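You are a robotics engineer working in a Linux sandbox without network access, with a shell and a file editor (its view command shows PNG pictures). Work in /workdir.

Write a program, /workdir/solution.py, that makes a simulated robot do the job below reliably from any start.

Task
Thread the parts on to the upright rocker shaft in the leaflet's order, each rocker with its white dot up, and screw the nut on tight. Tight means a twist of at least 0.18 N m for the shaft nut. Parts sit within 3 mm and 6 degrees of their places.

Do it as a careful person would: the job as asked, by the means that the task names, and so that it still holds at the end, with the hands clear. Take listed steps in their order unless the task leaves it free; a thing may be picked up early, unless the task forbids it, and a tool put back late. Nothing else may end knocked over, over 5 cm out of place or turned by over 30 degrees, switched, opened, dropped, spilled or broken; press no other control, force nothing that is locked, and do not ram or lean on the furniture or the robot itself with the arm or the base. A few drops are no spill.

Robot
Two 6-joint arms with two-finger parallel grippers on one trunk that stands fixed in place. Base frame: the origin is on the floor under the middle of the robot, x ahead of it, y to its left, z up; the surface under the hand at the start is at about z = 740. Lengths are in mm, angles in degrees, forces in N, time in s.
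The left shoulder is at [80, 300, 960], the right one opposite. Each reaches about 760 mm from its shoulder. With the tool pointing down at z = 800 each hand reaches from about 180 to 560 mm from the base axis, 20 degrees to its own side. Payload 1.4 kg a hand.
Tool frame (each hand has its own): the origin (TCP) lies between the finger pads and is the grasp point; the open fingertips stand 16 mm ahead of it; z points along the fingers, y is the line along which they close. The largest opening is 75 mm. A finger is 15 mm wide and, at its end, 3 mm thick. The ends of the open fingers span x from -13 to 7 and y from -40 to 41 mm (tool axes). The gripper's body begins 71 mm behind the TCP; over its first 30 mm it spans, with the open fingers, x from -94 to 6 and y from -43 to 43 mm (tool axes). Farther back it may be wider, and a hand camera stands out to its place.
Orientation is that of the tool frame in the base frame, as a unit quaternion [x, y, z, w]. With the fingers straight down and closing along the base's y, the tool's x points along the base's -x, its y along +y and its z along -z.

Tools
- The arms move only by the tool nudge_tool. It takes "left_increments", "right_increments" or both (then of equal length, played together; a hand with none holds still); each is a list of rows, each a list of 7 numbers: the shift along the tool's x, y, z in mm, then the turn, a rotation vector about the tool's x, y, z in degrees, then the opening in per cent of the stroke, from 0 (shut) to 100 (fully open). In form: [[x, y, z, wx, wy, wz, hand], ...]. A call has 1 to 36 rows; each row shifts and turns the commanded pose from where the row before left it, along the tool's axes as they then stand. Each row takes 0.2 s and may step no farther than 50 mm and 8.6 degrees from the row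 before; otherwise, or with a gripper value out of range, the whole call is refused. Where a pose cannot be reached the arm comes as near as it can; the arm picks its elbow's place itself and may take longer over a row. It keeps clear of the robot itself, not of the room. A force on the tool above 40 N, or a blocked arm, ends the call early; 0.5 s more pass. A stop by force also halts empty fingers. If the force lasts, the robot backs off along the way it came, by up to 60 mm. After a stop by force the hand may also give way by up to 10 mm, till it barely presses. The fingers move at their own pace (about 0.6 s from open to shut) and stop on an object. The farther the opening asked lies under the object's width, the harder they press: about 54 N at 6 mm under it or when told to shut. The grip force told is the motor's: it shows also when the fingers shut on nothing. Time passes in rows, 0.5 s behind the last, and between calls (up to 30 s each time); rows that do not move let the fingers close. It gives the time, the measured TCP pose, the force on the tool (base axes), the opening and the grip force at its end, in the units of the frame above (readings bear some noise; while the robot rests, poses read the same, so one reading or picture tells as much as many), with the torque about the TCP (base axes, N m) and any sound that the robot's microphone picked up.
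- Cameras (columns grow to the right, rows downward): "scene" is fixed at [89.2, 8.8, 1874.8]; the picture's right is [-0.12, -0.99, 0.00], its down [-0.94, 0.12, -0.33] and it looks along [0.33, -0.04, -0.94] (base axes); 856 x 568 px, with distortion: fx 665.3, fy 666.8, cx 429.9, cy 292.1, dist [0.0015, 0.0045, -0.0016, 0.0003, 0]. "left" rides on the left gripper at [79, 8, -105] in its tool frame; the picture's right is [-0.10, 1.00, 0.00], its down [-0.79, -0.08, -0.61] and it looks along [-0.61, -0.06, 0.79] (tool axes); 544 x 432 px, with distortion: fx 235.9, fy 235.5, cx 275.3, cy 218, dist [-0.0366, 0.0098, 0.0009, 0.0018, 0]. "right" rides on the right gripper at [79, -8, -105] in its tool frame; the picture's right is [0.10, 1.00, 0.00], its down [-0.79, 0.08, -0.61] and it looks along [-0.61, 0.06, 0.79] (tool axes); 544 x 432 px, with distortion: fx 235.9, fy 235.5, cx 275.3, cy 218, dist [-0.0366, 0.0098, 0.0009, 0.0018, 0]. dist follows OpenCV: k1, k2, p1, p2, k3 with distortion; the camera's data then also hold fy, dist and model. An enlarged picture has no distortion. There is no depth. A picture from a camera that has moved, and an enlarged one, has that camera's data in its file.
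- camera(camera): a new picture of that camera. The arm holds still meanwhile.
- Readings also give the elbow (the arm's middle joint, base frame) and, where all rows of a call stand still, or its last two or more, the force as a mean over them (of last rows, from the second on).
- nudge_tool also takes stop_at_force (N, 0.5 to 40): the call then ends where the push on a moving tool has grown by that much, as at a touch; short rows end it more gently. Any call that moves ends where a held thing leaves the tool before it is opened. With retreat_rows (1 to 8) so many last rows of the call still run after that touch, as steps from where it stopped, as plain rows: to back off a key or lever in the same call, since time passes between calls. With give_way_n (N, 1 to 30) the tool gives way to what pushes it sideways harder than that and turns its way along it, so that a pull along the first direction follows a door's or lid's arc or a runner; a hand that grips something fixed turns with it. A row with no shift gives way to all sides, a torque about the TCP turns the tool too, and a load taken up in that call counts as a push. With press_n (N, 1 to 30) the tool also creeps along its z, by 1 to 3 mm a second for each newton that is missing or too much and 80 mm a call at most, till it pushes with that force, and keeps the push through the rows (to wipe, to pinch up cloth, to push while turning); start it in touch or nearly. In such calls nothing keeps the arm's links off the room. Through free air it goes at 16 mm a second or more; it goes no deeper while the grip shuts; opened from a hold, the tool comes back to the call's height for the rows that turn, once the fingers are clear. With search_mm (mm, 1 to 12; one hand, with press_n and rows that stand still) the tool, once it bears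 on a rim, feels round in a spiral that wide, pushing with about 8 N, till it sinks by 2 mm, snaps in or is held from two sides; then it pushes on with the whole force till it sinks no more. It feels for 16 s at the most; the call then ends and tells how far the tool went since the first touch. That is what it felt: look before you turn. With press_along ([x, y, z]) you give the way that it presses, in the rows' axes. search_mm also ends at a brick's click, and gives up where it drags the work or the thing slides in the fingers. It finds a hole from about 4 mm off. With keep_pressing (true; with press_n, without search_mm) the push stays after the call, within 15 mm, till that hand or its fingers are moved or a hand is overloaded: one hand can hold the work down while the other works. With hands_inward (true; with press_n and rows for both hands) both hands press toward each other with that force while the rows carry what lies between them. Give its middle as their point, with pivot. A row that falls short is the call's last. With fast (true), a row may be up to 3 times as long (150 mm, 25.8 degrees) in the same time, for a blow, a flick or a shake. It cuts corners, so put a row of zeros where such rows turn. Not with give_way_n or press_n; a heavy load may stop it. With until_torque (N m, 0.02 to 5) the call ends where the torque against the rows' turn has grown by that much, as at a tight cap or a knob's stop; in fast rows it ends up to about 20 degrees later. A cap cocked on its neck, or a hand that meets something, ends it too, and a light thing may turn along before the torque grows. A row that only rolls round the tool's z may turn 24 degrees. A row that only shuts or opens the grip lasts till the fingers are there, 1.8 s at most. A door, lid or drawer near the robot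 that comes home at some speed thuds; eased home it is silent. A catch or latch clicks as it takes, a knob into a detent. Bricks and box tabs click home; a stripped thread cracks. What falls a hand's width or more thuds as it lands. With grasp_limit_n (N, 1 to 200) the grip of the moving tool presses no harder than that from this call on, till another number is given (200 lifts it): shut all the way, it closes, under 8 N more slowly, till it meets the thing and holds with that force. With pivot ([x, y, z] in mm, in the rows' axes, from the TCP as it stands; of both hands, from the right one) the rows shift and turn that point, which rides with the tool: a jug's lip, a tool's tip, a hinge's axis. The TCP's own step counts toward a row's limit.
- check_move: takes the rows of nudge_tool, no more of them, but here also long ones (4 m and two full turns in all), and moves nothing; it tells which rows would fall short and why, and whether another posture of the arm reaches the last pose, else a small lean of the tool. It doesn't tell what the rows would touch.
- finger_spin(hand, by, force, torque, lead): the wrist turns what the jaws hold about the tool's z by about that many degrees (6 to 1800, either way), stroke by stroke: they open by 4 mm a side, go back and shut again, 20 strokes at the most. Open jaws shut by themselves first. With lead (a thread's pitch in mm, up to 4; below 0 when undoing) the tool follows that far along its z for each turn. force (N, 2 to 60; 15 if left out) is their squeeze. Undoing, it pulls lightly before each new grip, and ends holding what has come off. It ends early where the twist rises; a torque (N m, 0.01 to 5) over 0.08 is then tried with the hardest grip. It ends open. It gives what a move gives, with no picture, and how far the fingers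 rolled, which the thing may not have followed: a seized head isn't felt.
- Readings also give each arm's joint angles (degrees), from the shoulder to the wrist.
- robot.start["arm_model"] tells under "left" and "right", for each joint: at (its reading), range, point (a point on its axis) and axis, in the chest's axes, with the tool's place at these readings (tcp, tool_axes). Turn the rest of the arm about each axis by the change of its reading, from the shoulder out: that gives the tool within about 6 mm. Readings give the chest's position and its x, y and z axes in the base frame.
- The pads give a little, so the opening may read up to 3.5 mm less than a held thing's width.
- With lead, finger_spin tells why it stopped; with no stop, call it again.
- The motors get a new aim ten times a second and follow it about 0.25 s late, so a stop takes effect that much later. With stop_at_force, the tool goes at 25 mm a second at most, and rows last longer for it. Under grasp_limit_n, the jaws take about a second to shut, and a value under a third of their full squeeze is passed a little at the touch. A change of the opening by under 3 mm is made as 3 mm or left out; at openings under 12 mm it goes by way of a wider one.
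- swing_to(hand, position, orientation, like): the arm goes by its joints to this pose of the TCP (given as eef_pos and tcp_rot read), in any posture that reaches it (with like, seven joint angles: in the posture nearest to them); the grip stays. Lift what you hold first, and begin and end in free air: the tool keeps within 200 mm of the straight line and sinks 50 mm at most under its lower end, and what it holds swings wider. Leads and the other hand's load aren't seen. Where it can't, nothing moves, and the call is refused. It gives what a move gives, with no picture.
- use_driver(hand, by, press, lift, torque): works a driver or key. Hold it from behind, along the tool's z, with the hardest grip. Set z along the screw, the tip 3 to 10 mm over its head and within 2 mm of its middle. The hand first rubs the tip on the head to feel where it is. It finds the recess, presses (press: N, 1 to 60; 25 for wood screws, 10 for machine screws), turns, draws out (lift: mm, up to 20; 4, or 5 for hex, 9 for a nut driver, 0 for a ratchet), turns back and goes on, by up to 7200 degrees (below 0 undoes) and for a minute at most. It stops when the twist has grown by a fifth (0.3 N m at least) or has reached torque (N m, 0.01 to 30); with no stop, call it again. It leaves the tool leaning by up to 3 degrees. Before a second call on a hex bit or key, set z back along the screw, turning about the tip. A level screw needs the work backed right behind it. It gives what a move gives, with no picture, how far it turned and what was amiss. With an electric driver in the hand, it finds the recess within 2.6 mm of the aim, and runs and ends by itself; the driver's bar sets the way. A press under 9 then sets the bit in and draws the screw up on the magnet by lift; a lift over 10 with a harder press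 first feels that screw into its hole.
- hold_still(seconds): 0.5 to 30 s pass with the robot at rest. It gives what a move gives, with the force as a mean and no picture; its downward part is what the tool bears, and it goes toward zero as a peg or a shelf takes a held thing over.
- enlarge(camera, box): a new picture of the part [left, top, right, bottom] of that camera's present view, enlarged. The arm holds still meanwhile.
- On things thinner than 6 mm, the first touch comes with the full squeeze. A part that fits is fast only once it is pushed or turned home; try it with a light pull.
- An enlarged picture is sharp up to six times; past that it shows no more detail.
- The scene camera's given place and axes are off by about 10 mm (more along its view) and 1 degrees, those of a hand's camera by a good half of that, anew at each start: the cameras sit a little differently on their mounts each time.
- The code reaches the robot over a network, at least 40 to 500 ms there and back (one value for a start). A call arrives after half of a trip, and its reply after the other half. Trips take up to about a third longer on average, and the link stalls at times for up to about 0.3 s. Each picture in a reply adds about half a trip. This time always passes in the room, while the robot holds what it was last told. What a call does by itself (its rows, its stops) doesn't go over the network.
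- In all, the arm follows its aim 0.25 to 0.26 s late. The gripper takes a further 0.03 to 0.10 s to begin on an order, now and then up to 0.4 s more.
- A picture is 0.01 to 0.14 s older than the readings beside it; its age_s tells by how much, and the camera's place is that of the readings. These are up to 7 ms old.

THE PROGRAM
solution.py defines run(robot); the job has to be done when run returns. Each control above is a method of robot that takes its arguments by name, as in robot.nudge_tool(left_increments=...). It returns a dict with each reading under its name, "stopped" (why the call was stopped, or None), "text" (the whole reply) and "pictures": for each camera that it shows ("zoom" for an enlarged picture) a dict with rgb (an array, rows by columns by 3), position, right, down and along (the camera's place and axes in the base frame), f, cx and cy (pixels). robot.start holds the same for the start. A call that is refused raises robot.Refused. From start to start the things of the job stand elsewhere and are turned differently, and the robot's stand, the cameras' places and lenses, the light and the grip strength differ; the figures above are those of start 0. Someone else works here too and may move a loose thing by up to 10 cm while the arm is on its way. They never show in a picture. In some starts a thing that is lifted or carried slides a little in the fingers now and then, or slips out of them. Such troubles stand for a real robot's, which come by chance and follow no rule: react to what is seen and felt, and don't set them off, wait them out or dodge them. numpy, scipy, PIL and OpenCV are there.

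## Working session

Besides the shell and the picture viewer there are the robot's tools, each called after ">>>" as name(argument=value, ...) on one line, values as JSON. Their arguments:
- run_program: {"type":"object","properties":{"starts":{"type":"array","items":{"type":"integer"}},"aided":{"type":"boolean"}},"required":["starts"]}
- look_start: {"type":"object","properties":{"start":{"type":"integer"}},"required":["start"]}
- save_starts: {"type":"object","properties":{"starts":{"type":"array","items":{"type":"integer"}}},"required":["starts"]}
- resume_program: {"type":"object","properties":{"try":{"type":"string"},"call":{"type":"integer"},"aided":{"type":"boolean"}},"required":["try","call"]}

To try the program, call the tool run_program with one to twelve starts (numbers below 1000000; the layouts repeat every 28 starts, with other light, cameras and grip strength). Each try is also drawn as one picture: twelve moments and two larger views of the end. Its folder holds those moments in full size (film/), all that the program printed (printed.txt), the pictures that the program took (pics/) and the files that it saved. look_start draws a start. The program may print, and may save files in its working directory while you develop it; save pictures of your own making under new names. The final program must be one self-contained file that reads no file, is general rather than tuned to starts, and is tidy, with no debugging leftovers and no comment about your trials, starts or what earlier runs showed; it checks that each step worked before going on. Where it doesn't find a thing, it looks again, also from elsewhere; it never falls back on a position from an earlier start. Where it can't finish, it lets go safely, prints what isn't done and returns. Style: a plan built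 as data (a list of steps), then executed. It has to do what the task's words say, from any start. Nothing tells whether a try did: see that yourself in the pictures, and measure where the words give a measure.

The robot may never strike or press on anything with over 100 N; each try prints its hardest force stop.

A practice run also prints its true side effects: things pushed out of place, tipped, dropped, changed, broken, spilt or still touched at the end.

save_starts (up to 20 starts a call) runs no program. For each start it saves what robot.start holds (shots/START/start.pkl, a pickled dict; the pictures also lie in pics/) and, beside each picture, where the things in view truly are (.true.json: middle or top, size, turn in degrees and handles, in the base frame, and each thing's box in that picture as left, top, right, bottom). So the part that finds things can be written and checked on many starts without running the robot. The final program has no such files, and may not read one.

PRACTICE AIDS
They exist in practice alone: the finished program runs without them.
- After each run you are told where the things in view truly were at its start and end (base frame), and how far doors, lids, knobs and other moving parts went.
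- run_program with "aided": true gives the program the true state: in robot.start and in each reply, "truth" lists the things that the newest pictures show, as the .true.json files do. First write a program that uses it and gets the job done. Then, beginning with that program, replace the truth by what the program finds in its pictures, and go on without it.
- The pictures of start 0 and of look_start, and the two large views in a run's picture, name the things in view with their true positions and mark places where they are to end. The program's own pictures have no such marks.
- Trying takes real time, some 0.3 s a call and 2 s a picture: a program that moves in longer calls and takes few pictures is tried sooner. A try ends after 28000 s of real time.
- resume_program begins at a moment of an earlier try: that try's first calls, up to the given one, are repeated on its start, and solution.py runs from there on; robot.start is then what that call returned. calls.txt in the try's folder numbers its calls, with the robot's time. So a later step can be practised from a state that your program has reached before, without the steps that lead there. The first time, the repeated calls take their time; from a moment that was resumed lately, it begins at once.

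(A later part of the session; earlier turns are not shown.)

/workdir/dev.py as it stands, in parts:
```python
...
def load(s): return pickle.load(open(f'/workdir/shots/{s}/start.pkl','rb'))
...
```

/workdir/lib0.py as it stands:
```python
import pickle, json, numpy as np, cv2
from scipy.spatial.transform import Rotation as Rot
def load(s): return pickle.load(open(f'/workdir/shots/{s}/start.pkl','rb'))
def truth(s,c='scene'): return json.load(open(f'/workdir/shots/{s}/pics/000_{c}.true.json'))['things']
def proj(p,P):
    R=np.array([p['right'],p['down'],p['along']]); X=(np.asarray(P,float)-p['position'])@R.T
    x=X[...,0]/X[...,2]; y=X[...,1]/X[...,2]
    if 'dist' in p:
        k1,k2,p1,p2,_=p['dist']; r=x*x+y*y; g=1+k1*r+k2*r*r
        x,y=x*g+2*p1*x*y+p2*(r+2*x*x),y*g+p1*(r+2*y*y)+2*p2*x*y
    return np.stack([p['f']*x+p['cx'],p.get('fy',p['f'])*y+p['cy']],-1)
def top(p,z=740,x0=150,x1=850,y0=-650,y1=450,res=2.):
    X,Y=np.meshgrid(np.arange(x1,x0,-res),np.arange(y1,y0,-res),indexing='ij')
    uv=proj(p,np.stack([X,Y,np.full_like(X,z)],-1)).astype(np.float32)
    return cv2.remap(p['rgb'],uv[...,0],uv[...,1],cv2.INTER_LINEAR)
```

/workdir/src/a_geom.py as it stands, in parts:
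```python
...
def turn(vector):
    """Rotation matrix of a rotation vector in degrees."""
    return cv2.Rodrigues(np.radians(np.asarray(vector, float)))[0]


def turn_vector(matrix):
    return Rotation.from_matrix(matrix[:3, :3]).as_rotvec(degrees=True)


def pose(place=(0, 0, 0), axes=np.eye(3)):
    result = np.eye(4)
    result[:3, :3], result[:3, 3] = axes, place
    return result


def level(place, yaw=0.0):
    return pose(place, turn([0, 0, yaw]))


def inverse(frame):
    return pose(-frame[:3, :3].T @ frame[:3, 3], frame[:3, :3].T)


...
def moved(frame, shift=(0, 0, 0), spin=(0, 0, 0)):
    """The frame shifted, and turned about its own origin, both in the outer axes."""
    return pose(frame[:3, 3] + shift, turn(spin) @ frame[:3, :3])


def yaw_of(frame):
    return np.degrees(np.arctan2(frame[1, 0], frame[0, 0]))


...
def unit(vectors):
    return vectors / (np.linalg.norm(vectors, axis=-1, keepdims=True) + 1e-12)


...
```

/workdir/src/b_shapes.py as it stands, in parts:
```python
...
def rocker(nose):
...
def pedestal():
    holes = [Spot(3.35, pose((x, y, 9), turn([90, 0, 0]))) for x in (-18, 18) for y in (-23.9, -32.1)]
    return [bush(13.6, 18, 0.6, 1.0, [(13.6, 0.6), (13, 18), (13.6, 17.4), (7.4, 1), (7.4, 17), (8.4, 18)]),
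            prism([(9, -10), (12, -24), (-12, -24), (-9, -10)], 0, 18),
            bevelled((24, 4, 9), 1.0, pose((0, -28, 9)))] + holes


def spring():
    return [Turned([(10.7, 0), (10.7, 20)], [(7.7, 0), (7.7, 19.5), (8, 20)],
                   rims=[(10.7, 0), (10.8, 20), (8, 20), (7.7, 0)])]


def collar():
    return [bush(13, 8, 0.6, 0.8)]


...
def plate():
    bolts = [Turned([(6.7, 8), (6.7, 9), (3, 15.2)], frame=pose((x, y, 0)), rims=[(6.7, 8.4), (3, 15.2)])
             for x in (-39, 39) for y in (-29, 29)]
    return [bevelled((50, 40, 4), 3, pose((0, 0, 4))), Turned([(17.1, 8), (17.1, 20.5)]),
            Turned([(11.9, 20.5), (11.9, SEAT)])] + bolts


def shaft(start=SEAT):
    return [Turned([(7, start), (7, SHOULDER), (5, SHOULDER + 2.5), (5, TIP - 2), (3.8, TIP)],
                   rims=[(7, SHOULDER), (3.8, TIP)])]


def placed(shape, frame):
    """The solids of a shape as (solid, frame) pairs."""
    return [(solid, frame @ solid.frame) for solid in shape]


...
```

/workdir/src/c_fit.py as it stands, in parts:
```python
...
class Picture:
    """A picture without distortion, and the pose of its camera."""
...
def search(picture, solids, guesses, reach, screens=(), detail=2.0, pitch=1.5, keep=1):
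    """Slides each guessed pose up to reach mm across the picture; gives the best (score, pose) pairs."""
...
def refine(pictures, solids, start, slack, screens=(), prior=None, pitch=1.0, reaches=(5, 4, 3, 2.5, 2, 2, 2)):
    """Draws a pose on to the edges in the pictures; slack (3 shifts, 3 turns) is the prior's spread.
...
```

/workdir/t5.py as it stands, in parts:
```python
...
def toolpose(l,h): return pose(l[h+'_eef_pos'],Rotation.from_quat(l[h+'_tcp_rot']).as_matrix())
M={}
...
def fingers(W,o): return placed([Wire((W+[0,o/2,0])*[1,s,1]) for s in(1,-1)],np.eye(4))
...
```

```bash
cd /workdir; cat > t7.py <<'E'
from t5 import *
W=np.array([[5.6, 25.7, -56], [5.2, 7.6, -11.7], [5.2, 2.6, 16], [4.5, 0.1, 15.5], [-5.7, 0.0, 15.6], [-18.6, 0.1, 1.3], [-48.6, 2.1, -32.1]])
SH={'exhaust rocker':(rocker(36),(3.5,0)),'inlet rocker':(rocker(32),(1.5,0)),'shaft pedestal':(pedestal(),(0,-9)),'end collar':(collar(),(0,0)),'shaft nut':(nut(),(0,0)),'spacer spring':(spring(),(0,0))}
def tpose(t): return level([*t['centre'][:2],740],t['yaw'])@pose(-np.r_[SH[t['name']][1],0])
if __name__=='__main__':
  res={}
  for s in (2,10,20):
    o=pickle.load(open(f'runs/008_start{s}/kin.pkl','rb')); _,S0,z,c=o[-1]
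    parts=[x for t in c['truth'] if t['name'] in SH for x in placed(SH[t['name']][0],tpose(t))]
    # calibrate the scene camera, then find the plate
    pic=Picture(c['pictures']['scene']); pz=Picture(z); O=pose(S0); rel=[(a,inverse(O)@f) for a,f in parts]
    (sc,T),=search(pic,rel,[moved(O,[0,0,d],[0,0,a]) for a in(-1,0,1) for d in (-15,0,15)],45); T,q=refine([pic],rel,T,[30,30,20,1,1,1],reaches=(3,2,2,2),pitch=2); T,q=refine([pic,pz],rel,T,[30,30,20,1,1,1],pitch=2)
    pz.frame=O@inverse(T)@pz.frame; PS=placed(plate(),np.eye(4)); (sc,P),=search(pz,PS,[level(S0,-90)],40); P,q2=refine([pz],PS,P,[9,9,.01,.01,.01,1]); print(s,q,q2,P[:3,3],yaw_of(P))
    rel+=placed(plate()+shaft(),inverse(O)@P)
    for h in('right','left'):
        x=[x for x in o if x[0]=='finger' and x[1]==h][0]; pic=Picture(x[2],M[h]); F=fingers(W,x[3][h+'_opening'])
        (sc,T),=search(pic,F,[pose(M[h][:3,2]*d) for d in range(-16,17,2)],16); T,q=refine([pic],F,T,[6,6,6,.4,.4,.4],prior=np.eye(4)); mt=inverse(T)@M[h]
        ms=[]
        for x in o:
            if x[0]!='kin' or x[1]!=h: continue
            R=toolpose(x[3],h); pic=Picture(x[2]); ms.append(np.r_[(inverse(R)@pic.frame)[:3,3],turn_vector(inverse(R)@pic.frame@inverse(M[h]))]); pic.frame=R@mt
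            tcp=pose(R[:3,3]); r2=[(a,inverse(tcp)@O@f) for a,f in rel]
            G=[moved(tcp,[0,0,0],[a,b,c_]) for a in(-3,0,3) for b in(-3,0,3) for c_ in(-2,0,2)]
            best=None
            for sc,T in search(pic,r2,G,25,pitch=3,keep=3):
                T,q=refine([pic],r2,T,[15,15,15,4,4,4],reaches=(6,5,4,3,3,2,2,2),pitch=2)
                if best is None or q>best[0]: best=(q,T)
            q,T=best; true=tcp@inverse(T)@R
            res.setdefault((s,h),[]).append((x[3][h+'_joint angles'],R,true,q,x[3][h+'_contact_force']))
        print(' mount',np.mean(ms,0),np.std(ms,0))
        if s==2:
          for j,R,true,q,f in res[s,h]: print('  ',np.round(j),round(q,2),'dp',true[:3,3]-R[:3,3],'dr',turn_vector(true@inverse(R)))
  pickle.dump(res,open('kinres.pkl','wb'))
E
time python3 t7.py
```

```text
2 0.7174036718555238 0.8404465169171119 [405.4   40.33 740.14] -89.94020041432108
 mount [  79.83   -9.63 -105.19    0.02    0.11   -0.07] [0.22 0.3  0.16 0.09 0.06 0.05]
   [ 39.  23.   0. 104.  47.  90.   2.] 0.57 dp [-2.72  4.74  1.73] dr [-0.3  -3.75 -0.29]
   [ 23.  16.   0. 114.  34.  68. -52.] 0.52 dp [-0.51  1.14  4.01] dr [-1.   -2.94 -0.29]
   [ 33.  10.   0. 127.  13.  92.   3.] 0.57 dp [-3.26  2.3   5.65] dr [-0.18 -3.14 -1.41]
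   [ 58.  16.   0. 122.  21.  93.   8.] 0.47 dp [ 0.02 -0.38  5.87] dr [ 1.07 -2.49  0.09]
   [ 68.  24.   0. 105.  46. 114.  79.] 0.42 dp [-0.72  5.37  0.52] dr [ 1.67 -2.88  0.29]
   [ 46.  -2.   0. 142.   7.  76. -22.] 0.49 dp [-1.46  2.    3.36] dr [ 0.71 -3.19 -0.66]
   [ 36.  17.   0. 117.  37.  88. -14.] 0.52 dp [-2.62  3.96  2.71] dr [-0.26 -3.63 -0.38]
   [ 60.   2.   0. 142.   8. 104.  24.] 0.4 dp [-5.07  3.16  0.84] dr [ 2.89 -2.59 -1.6 ]
   [ 42.  -8.   0. 122.  35.  93.   5.] 0.67 dp [-5.69  5.    4.71] dr [ 0.26 -3.28 -1.13]
   [ 28.   2.   0. 106.  42.  78. -19.] 0.66 dp [-3.28  2.33  2.64] dr [-0.2  -3.35 -1.08]
   [ 31.  -4.   0. 121.  27.  82. -11.] 0.67 dp [-3.88  0.82  3.15] dr [ 0.1  -3.24 -1.34]
   [ 65.   2.   0. 116.  34. 114.  40.] 0.27 dp [ 6.    3.91 10.17] dr [ 0.28  1.07 -2.06]
   [ 52.   0.   0. 113.  50. 102.  32.] 0.67 dp [-5.32  7.25  2.92] dr [ 0.41 -3.51 -0.68]
   [ 38. -12.   0. 131.  22.  92.   3.] 0.51 dp [-0.36 -1.21  4.14] dr [ 0.86 -2.86 -0.63]
   [ 31.  -7.   0. 117.  51.  68. -48.] 0.64 dp [-2.45  2.2   2.4 ] dr [-0.42 -3.62 -0.9 ]
   [ 49. -22.   0. 134.  29.  90.   1.] 0.59 dp [-0.48  4.87  4.06] dr [ 0.77 -2.93 -1.03]
 mount [  74.97    7.38 -100.65    0.12    0.     -0.09] [0.25 0.27 0.32 0.07 0.09 0.08]
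   [ 55.   2.   0. 137.  24. 101.  32.] 0.48 dp [-0.65  0.98 -0.88] dr [-2.35 -0.45  1.15]
   [ 56.  -1.   0. 138.  20. 114.  43.] 0.62 dp [-3.56 -2.88  1.6 ] dr [-1.96 -0.65  2.06]
   [ 55.  13.   0. 116.  50.  96.  78.] 0.43 dp [-1.99  2.31  2.1 ] dr [-2.11 -0.42  0.72]
   [ 67.   0.   0. 137.  14. 108.  30.] 0.44 dp [ 2.73  2.46 -2.18] dr [-2.15  0.09  0.53]
   [ 31. -11.   0. 154.  10.  78. -23.] 0.56 dp [-3.59 -1.27  2.77] dr [-1.11 -0.39  2.  ]
   [ 39. -10.   0. 147.  10.  90.   0.] 0.63 dp [-3.32 -1.31  2.35] dr [-1.61 -0.54  1.93]
   [ 39.  -3.   0. 139.  19.  80. -21.] 0.57 dp [-3.24 -1.05  1.37] dr [-1.03 -0.28  2.14]
   [ 36.   8.   0. 136.  29.  93.  29.] 0.48 dp [-2.3  -2.36 -2.  ] dr [-1.05 -2.17  1.81]
   [ 20. -25.   0. 138.  33.  71. -26.] 0.64 dp [-1.39 -0.58  1.21] dr [-1.63 -0.37  1.33]
   [ 25.  -8.   0. 120.  43.  89.  -1.] 0.69 dp [-2.75 -1.29  2.43] dr [-1.4  -0.57  2.23]
   [ 47. -25.   0. 136.  36. 101.  15.] 0.72 dp [-5.05 -2.42  1.67] dr [-1.85 -0.39  1.84]
   [ 34. -28.   0. 136.  41.  98.  11.] 0.71 dp [-4.16 -2.57  3.08] dr [-1.86 -0.85  1.85]
   [ 43. -22.   0. 133.  34. 100.  13.] 0.71 dp [-4.6  -2.21  2.06] dr [-1.92 -0.46  1.73]
   [ 59. -14.   0. 122.  37. 100.  13.] 0.71 dp [-5.81 -2.66  0.81] dr [-1.69 -0.04  1.87]
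   [ 11.   7.   0. 104.  60.  71. -65.] 0.66 dp [-2.02  0.77  3.3 ] dr [-0.46 -0.68  2.33]
   [ 55.  -9.   0. 123.  55. 110.  60.] 0.71 dp [-4.53 -4.44  0.78] dr [-1.76 -0.99  2.19]
10 0.708572715482317 0.8368163409489779 [405.04  39.91 740.  ] -89.98266146474597
 mount [  79.75   -9.73 -105.22    0.02   -0.01    0.06] [0.41 0.3  0.28 0.05 0.07 0.05]
 mount [  77.93    7.61 -104.48    0.05   -0.03    0.04] [0.16 0.26 0.25 0.06 0.05 0.11]
20 0.6964590505383857 0.8323835013797269 [404.73  39.85 740.  ] -90.04932224399141
 mount [  79.71   -9.6  -105.24   -0.06   -0.05    0.01] [0.22 0.2  0.24 0.05 0.08 0.1 ]
 mount [  77.78    7.66 -104.42   -0.04    0.01   -0.06] [0.27 0.17 0.2  0.05 0.09 0.06]
real	8m18.094s
user	8m13.543s
sys	0m4.084s
```

```bash
cd /workdir; cat > t8.py <<'E'
from dev import *
import kin0
res=pickle.load(open('kinres.pkl','rb'))
def jac(m,q):
    R=np.eye(3); t=np.zeros(3); A=[];P=[]
    for a,p,ax,qq in zip(m['at'],m['point'],m['axis'],q):
        if not any(ax): continue
        p=np.array(p); ax=unit(np.array(ax)); A.append(R@ax); P.append(R@p+t); r=turn(ax*(qq-a)); t=t+R@(p-r@p); R=R@r
    tcp=R@np.array(m['tcp'])+t; A=np.array(A);P=np.array(P)
    return np.vstack([np.radians(np.cross(A,tcp-P)).T,A.T]),A,P,tcp
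for (s,h),L in res.items():
    m=load(s)['arm_model'][h]; L=[x for x in L if x[3]>.55]; out=[]
    for mode in ('world','joints','joints+tool','joints+tool+sag'):
        AA=[];b=[]
        for j,R,true,q,f in L:
            J,A,P,tcp=jac(m,j); Rt=R[:3,:3]; X=np.block([[Rt,0*Rt],[0*Rt,Rt]])
            com=[(P[1]+P[2])/2,(P[2]+P[3])/2,P[4],tcp-Rt@[44,0,90]]; ms=[1.4,1.0,.7,.9]
            tau=np.array([0]+[sum(mm*np.cross(c-P[i],[0,0,-9.8e-3])@A[i] for c,mm in list(zip(com,ms))[min(i-1,3):]) for i in range(1,6)])
            AA.append({'world':np.eye(6),'joints':J,'joints+tool':np.c_[J,X],'joints+tool+sag':np.c_[J,X,(J*tau)[:,1:5]*.3]}[mode]); b.append(np.r_[true[:3,3]-R[:3,3],turn_vector(true@inverse(R))])
        AA=np.vstack(AA);b=np.concatenate(b); w=np.tile([1,1,1,4,4,4],len(L))
        r=least_squares(lambda x:np.r_[(AA@x-b)*w,x/3],np.zeros(AA.shape[1]),loss='soft_l1'); e=(AA@r.x-b).reshape(-1,6)
        print(s,h,len(L),mode,np.median(np.abs(e),0)*1.48,r.x.round(1) if mode!='world' else '')
E
python3 t8.py
```

```text
2 right 8 world [1.06 2.06 1.23 0.42 0.27 0.33] 
2 right 8 joints [1.24 3.38 2.1  0.47 0.39 0.21] [ 2.  -2.4  2.3 -2.7  3.1  1.8]
2 right 8 joints+tool [1.01 2.24 1.76 0.15 0.08 0.13] [ 1.2 -1.4  1.3 -2.5  1.8  1.4  3.5  2.6 -2.4  1.1 -0.2 -0.3]
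2 right 8 joints+tool+sag [0.92 2.37 1.28 0.19 0.1  0.13] [ 1.2 -1.9  1.6 -2.5  1.8  1.3  3.1  2.5 -1.8  1.1 -0.2 -0.3  0.3 -0.2  0.6  1. ]
2 left 12 world [1.31 1.13 0.91 0.34 0.2  0.22] 
2 left 12 joints [2.64 1.04 0.95 0.21 0.27 0.17] [ 0.5 -1.6  1.1 -0.9  0.3  2.6]
2 left 12 joints+tool [1.02 0.71 0.8  0.23 0.08 0.14] [ 0.4 -0.9  0.5 -0.9 -0.   1.5  3.  -0.5 -1.6 -0.4 -0.1 -1. ]
2 left 12 joints+tool+sag [1.   0.71 0.92 0.21 0.07 0.14] [ 0.4 -1.2  0.7 -0.9 -0.1  1.5  3.2 -0.5 -1.3 -0.5 -0.1 -1.   0.2 -0.1  0.2 -0.5]Traceback (most recent call last):
  File "/workdir/t8.py", line 20, in <module>
    AA=np.vstack(AA);b=np.concatenate(b); w=np.tile([1,1,1,4,4,4],len(L))
    return _nx.concatenate(arrs, 0, dtype=dtype, casting=casting)
           ~~~~~~~~~~~~~~~^^^^^^^^^^^^^^^^^^^^^^^^^^^^^^^^^^^^^^^
ValueError: need at least one array to concatenate
```

```bash
cd /workdir && ls -la . src runs && cat src/a_geom.py src/b_shapes.py
```

```text
.:
total 168
drwxr-xr-x  8 agent agent  4096 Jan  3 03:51 .
drwxr-xr-x 22 root  root   4096 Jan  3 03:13 ..
-rw-r--r--  1 agent agent   278 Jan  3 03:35 C2.pkl
-rw-r--r--  1 agent agent   318 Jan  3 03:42 W.pkl
-rw-r--r--  1 agent agent  2101 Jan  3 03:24 base0.py
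-rw-r--r--  1 agent agent  1462 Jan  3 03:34 dev.py
-rw-r--r--  1 agent agent  1859 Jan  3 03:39 exp.py
-rw-r--r--  1 agent agent  2285 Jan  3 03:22 kin0.py
-rw-r--r--  1 agent agent 42450 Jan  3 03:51 kinres.pkl
-rw-r--r--  1 agent agent   910 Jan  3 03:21 lib0.py
-rw-r--r--  1 agent agent   749 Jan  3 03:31 meas.py
-rw-r--r--  1 agent agent   992 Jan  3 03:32 meas2.py
-rw-r--r--  1 agent agent   584 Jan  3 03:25 mk.py
-rw-r--r--  1 agent agent   374 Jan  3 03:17 mont.py
drwxr-xr-x  2 agent agent  4096 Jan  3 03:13 pics
drwxr-xr-x 10 agent agent  4096 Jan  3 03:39 runs
drwxr-xr-x 30 agent agent  4096 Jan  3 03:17 shots
-rw-r--r--  1 agent agent  3960 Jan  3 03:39 solution.py
drwxr-xr-x  2 agent agent  4096 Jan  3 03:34 src
drwxr-xr-x  3 agent agent  4096 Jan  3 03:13 start0
-rw-r--r--  1 agent agent   795 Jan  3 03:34 t1.py
-rw-r--r--  1 agent agent  1119 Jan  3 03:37 t2.py
-rw-r--r--  1 agent agent  1638 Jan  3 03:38 t3.py
-rw-r--r--  1 agent agent   606 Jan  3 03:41 t4.py
-rw-r--r--  1 agent agent  2174 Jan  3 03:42 t5.py
-rw-r--r--  1 agent agent  2510 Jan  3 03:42 t6.py
-rw-r--r--  1 agent agent  2627 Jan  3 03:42 t7.py
-rw-r--r--  1 agent agent  1479 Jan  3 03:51 t8.py
-rw-r--r--  1 agent agent  5493 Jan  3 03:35 tune.py
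drwxr-xr-x  2 agent agent  4096 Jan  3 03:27 view

runs:
total 40
drwxr-xr-x 10 agent agent 4096 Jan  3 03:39 .
drwxr-xr-x  8 agent agent 4096 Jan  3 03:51 ..
drwxr-xr-x  3 agent agent 4096 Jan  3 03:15 002_start1
drwxr-xr-x  4 agent agent 4096 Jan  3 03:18 004_start0
drwxr-xr-x  4 agent agent 4096 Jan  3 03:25 005_start2
drwxr-xr-x  4 agent agent 4096 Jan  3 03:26 006_start2
drwxr-xr-x  4 agent agent 4096 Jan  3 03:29 007_start2
drwxr-xr-x  4 agent agent 4096 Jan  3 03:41 008_start10
drwxr-xr-x  4 agent agent 4096 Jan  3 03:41 008_start2
drwxr-xr-x  4 agent agent 4096 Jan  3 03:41 008_start20

src:
total 28
drwxr-xr-x 2 agent agent 4096 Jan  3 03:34 .
drwxr-xr-x 8 agent agent 4096 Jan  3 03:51 ..
-rw-r--r-- 1 agent agent 1556 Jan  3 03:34 a_geom.py
-rw-r--r-- 1 agent agent 6808 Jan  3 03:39 b_shapes.py
-rw-r--r-- 1 agent agent 8011 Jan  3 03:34 c_fit.py
import itertools
import re

import cv2
import numpy as np
from scipy import ndimage
from scipy.optimize import least_squares
from scipy.spatial import ConvexHull, cKDTree
from scipy.spatial.transform import Rotation

UP = np.array([0.0, 0.0, 1.0])


# ---------------------------------------------------------------- poses

def turn(vector):
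    """Rotation matrix of a rotation vector in degrees."""
    return cv2.Rodrigues(np.radians(np.asarray(vector, float)))[0]


def turn_vector(matrix):
    return Rotation.from_matrix(matrix[:3, :3]).as_rotvec(degrees=True)


def pose(place=(0, 0, 0), axes=np.eye(3)):
    result = np.eye(4)
    result[:3, :3], result[:3, 3] = axes, place
    return result


def level(place, yaw=0.0):
    return pose(place, turn([0, 0, yaw]))


def inverse(frame):
    return pose(-frame[:3, :3].T @ frame[:3, 3], frame[:3, :3].T)


def carry(frame, points):
    return np.asarray(points, float) @ frame[:3, :3].T + frame[:3, 3]


def moved(frame, shift=(0, 0, 0), spin=(0, 0, 0)):
    """The frame shifted, and turned about its own origin, both in the outer axes."""
    return pose(frame[:3, 3] + shift, turn(spin) @ frame[:3, :3])


def yaw_of(frame):
    return np.degrees(np.arctan2(frame[1, 0], frame[0, 0]))


def tilt_of(frame):
    return np.degrees(np.arccos(np.clip(frame[2, 2], -1, 1)))


def wrap(angle):
    return (angle + 180.0) % 360.0 - 180.0


def unit(vectors):
    return vectors / (np.linalg.norm(vectors, axis=-1, keepdims=True) + 1e-12)


def norm(vectors):
    return np.linalg.norm(vectors, axis=-1)


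# ---------------------------------------------------------------- shapes

def line_points(a, b, pitch):
    count = max(1, int(round(norm(b - a) / pitch)))
    share = (np.arange(count)[:, None] + 0.5) / count
    return a + share * (b - a), np.tile(unit(b - a), (count, 1))


def ring_points(radius, height, pitch):
    angle = np.linspace(0, 2 * np.pi, max(10, int(2 * np.pi * radius / pitch)), endpoint=False)
    c, s = np.cos(angle), np.sin(angle)
    return np.c_[radius * c, radius * s, np.full_like(c, height)], np.c_[-s, c, 0 * c]


class Turned:
    """A solid of revolution about its z; outer and inner are lists of (radius, height)."""

    def __init__(self, outer, inner=None, frame=np.eye(4), rims=None):
        self.outer = np.array(outer, float)
        self.inner = None if inner is None else np.array(inner, float)
        self.frame = frame
        self.rims = list(outer) + list(inner or []) if rims is None else rims

    def edges(self, eye, pitch):
        found = [ring_points(r, h, pitch) for r, h in self.rims]
        away, bearing = np.hypot(eye[0], eye[1]), np.arctan2(eye[1], eye[0])
        for (r0, h0), (r1, h1) in zip(self.outer, self.outer[1:]):
            cosine = (r0 + (r1 - r0) / (h1 - h0) * (eye[2] - h0)) / (away + 1e-9)
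            if abs(cosine) < 1 and h1 - h0 > 1.5:
                for angle in bearing + np.arccos(cosine) * np.array([1, -1]):
                    c, s = np.cos(angle), np.sin(angle)
                    found.append(line_points(np.array([r0 * c, r0 * s, h0]), np.array([r1 * c, r1 * s, h1]), pitch))
        return found

    def holds(self, points):
        radius, height = np.hypot(points[..., 0], points[..., 1]), points[..., 2]
        inside = (height > self.outer[0, 1] + 0.05) & (height < self.outer[-1, 1] - 0.05)
        inside &= radius < np.interp(height, self.outer[:, 1], self.outer[:, 0]) - 0.1
        if self.inner is not None:
            inside &= radius > np.interp(height, self.inner[:, 1], self.inner[:, 0]) + 0.1
        return inside


class Block:
    """The convex hull of some corners."""

    def __init__(self, corners, frame=np.eye(4), drawn=True):
        self.corners, self.frame = np.array(corners, float), frame
        hull = ConvexHull(self.corners)
        self.planes = np.unique(hull.equations.round(5), axis=0)
        self.creases = [self.corners[np.delete(hull.simplices[i], k)]
                        for i, others in enumerate(hull.neighbors) for k, j in enumerate(others)
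                        if drawn and i < j and hull.equations[i, :3] @ hull.equations[j, :3] < 0.95]

    def edges(self, eye, pitch):
        return [line_points(a, b, pitch) for a, b in self.creases if norm(b - a) > 2.5]

    def holds(self, points):
        return (points @ self.planes[:, :3].T + self.planes[:, 3]).max(-1) < -0.05


class Spot:
    """A painted circle in its xy plane."""

    def __init__(self, radius, frame):
        self.radius, self.frame = radius, frame

    def edges(self, eye, pitch):
        return [ring_points(self.radius, 0.0, pitch)]

    def holds(self, points):
        return np.zeros(points.shape[:-1], bool)


def prism(outline, low, high, **options):
    return Block([(x, y, z) for x, y in outline for z in (low, high)], **options)


def bevelled(half, bevel, frame):
    """A box with all its edges bevelled."""
    return Block([sign * (np.array(half) - bevel * (1 - np.eye(3)[axis]))
                  for sign in np.array(list(itertools.product((1, -1), repeat=3))) for axis in range(3)], frame)


def bush(radius, height, bevel, lead, rims=None):
    return Turned([(radius - bevel, 0), (radius, bevel), (radius, height - bevel), (radius - bevel, height)],
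                  [(7.4 + lead, 0), (7.4, lead), (7.4, height - lead), (7.4 + lead, height)], rims=rims)


def rocker(nose):
    across = pose((-27, 0, 7), turn([-90, 0, 0]))
    return [bush(12.5, 14, 0.5, 1.0, [(12.5, 0.5), (12.5, 13.5), (7.4, 13), (7.4, 1), (8.5, 14), (9.7, 14)]),
            prism([(8, 7.7), (nose + 2.2, 5), (nose + 2.2, -2.1), (8, -7.8)], 2, 12),
            prism([(-8, 8), (-27, 3.6), (-27, -3.6), (-8, -8)], 2, 12),
            Turned([(5.3, 0.55), (5.3, 13.45)], frame=pose((nose, -0.5, 0))),
            Spot(3.6, pose((12 + nose * 0.22, 0.4, 12.05))),
            Turned([(6.1, -5.4), (6.1, 5.4)], frame=across),
            Turned([(4.9, 5.4), (4.9, 10)], frame=across, rims=[(4.9, 10)]),
            Turned([(2.8, -12.4), (2.8, 13.3)], frame=across)]


def pedestal():
    holes = [Spot(3.35, pose((x, y, 9), turn([90, 0, 0]))) for x in (-18, 18) for y in (-23.9, -32.1)]
    return [bush(13.6, 18, 0.6, 1.0, [(13.6, 0.6), (13, 18), (13.6, 17.4), (7.4, 1), (7.4, 17), (8.4, 18)]),
            prism([(9, -10), (12, -24), (-12, -24), (-9, -10)], 0, 18),
            bevelled((24, 4, 9), 1.0, pose((0, -28, 9)))] + holes


def spring():
    return [Turned([(10.7, 0), (10.7, 20)], [(7.7, 0), (7.7, 19.5), (8, 20)],
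                   rims=[(10.7, 0), (10.8, 20), (8, 20), (7.7, 0)])]


def collar():
    return [bush(13, 8, 0.6, 0.8)]


def nut():
    return [Turned([(10, 0), (10, 4.4), (13.7, 4.45), (13.7, 12.7), (12.8, 14)], [(5.2, 0), (5.2, 13.4), (5.8, 14)],
                   rims=[(10, 0), (13.7, 4.45), (12.8, 14), (5.8, 14), (5.2, 13.4), (5.2, 0)])]


SEAT, SHOULDER, TIP = 28.0, 211.0, 228.0


def plate():
    bolts = [Turned([(6.7, 8), (6.7, 9), (3, 15.2)], frame=pose((x, y, 0)), rims=[(6.7, 8.4), (3, 15.2)])
             for x in (-39, 39) for y in (-29, 29)]
    return [bevelled((50, 40, 4), 3, pose((0, 0, 4))), Turned([(17.1, 8), (17.1, 20.5)]),
            Turned([(11.9, 20.5), (11.9, SEAT)])] + bolts


def shaft(start=SEAT):
    return [Turned([(7, start), (7, SHOULDER), (5, SHOULDER + 2.5), (5, TIP - 2), (3.8, TIP)],
                   rims=[(7, SHOULDER), (3.8, TIP)])]


def placed(shape, frame):
    """The solids of a shape as (solid, frame) pairs."""
    return [(solid, frame @ solid.frame) for solid in shape]


def outline(solids, eye, pitch, screens=()):
    """Points and tangents on those edges of the solids that can be seen from the eye."""
    points, tangents = [], []
    for solid, frame in solids:
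        for p, t in solid.edges(carry(inverse(frame), eye), pitch):
            points.append(carry(frame, p))
            tangents.append(t @ frame[:3, :3].T)
    points, tangents = np.vstack(points), np.vstack(tangents)
    steps = np.r_[0.4, 0.8, 1.4, 2.2, 3.2, np.arange(4.5, 30, 2), np.arange(32, 90, 5)]
    for solid, frame in list(solids) + list(screens):
        back = inverse(frame)
        start = carry(back, points)
        way = unit(carry(back, eye) - start)
        seen = ~solid.holds(start[:, None] + steps[:, None] * way[:, None]).any(1)
        points, tangents = points[seen], tangents[seen]
    return points, tangents
```

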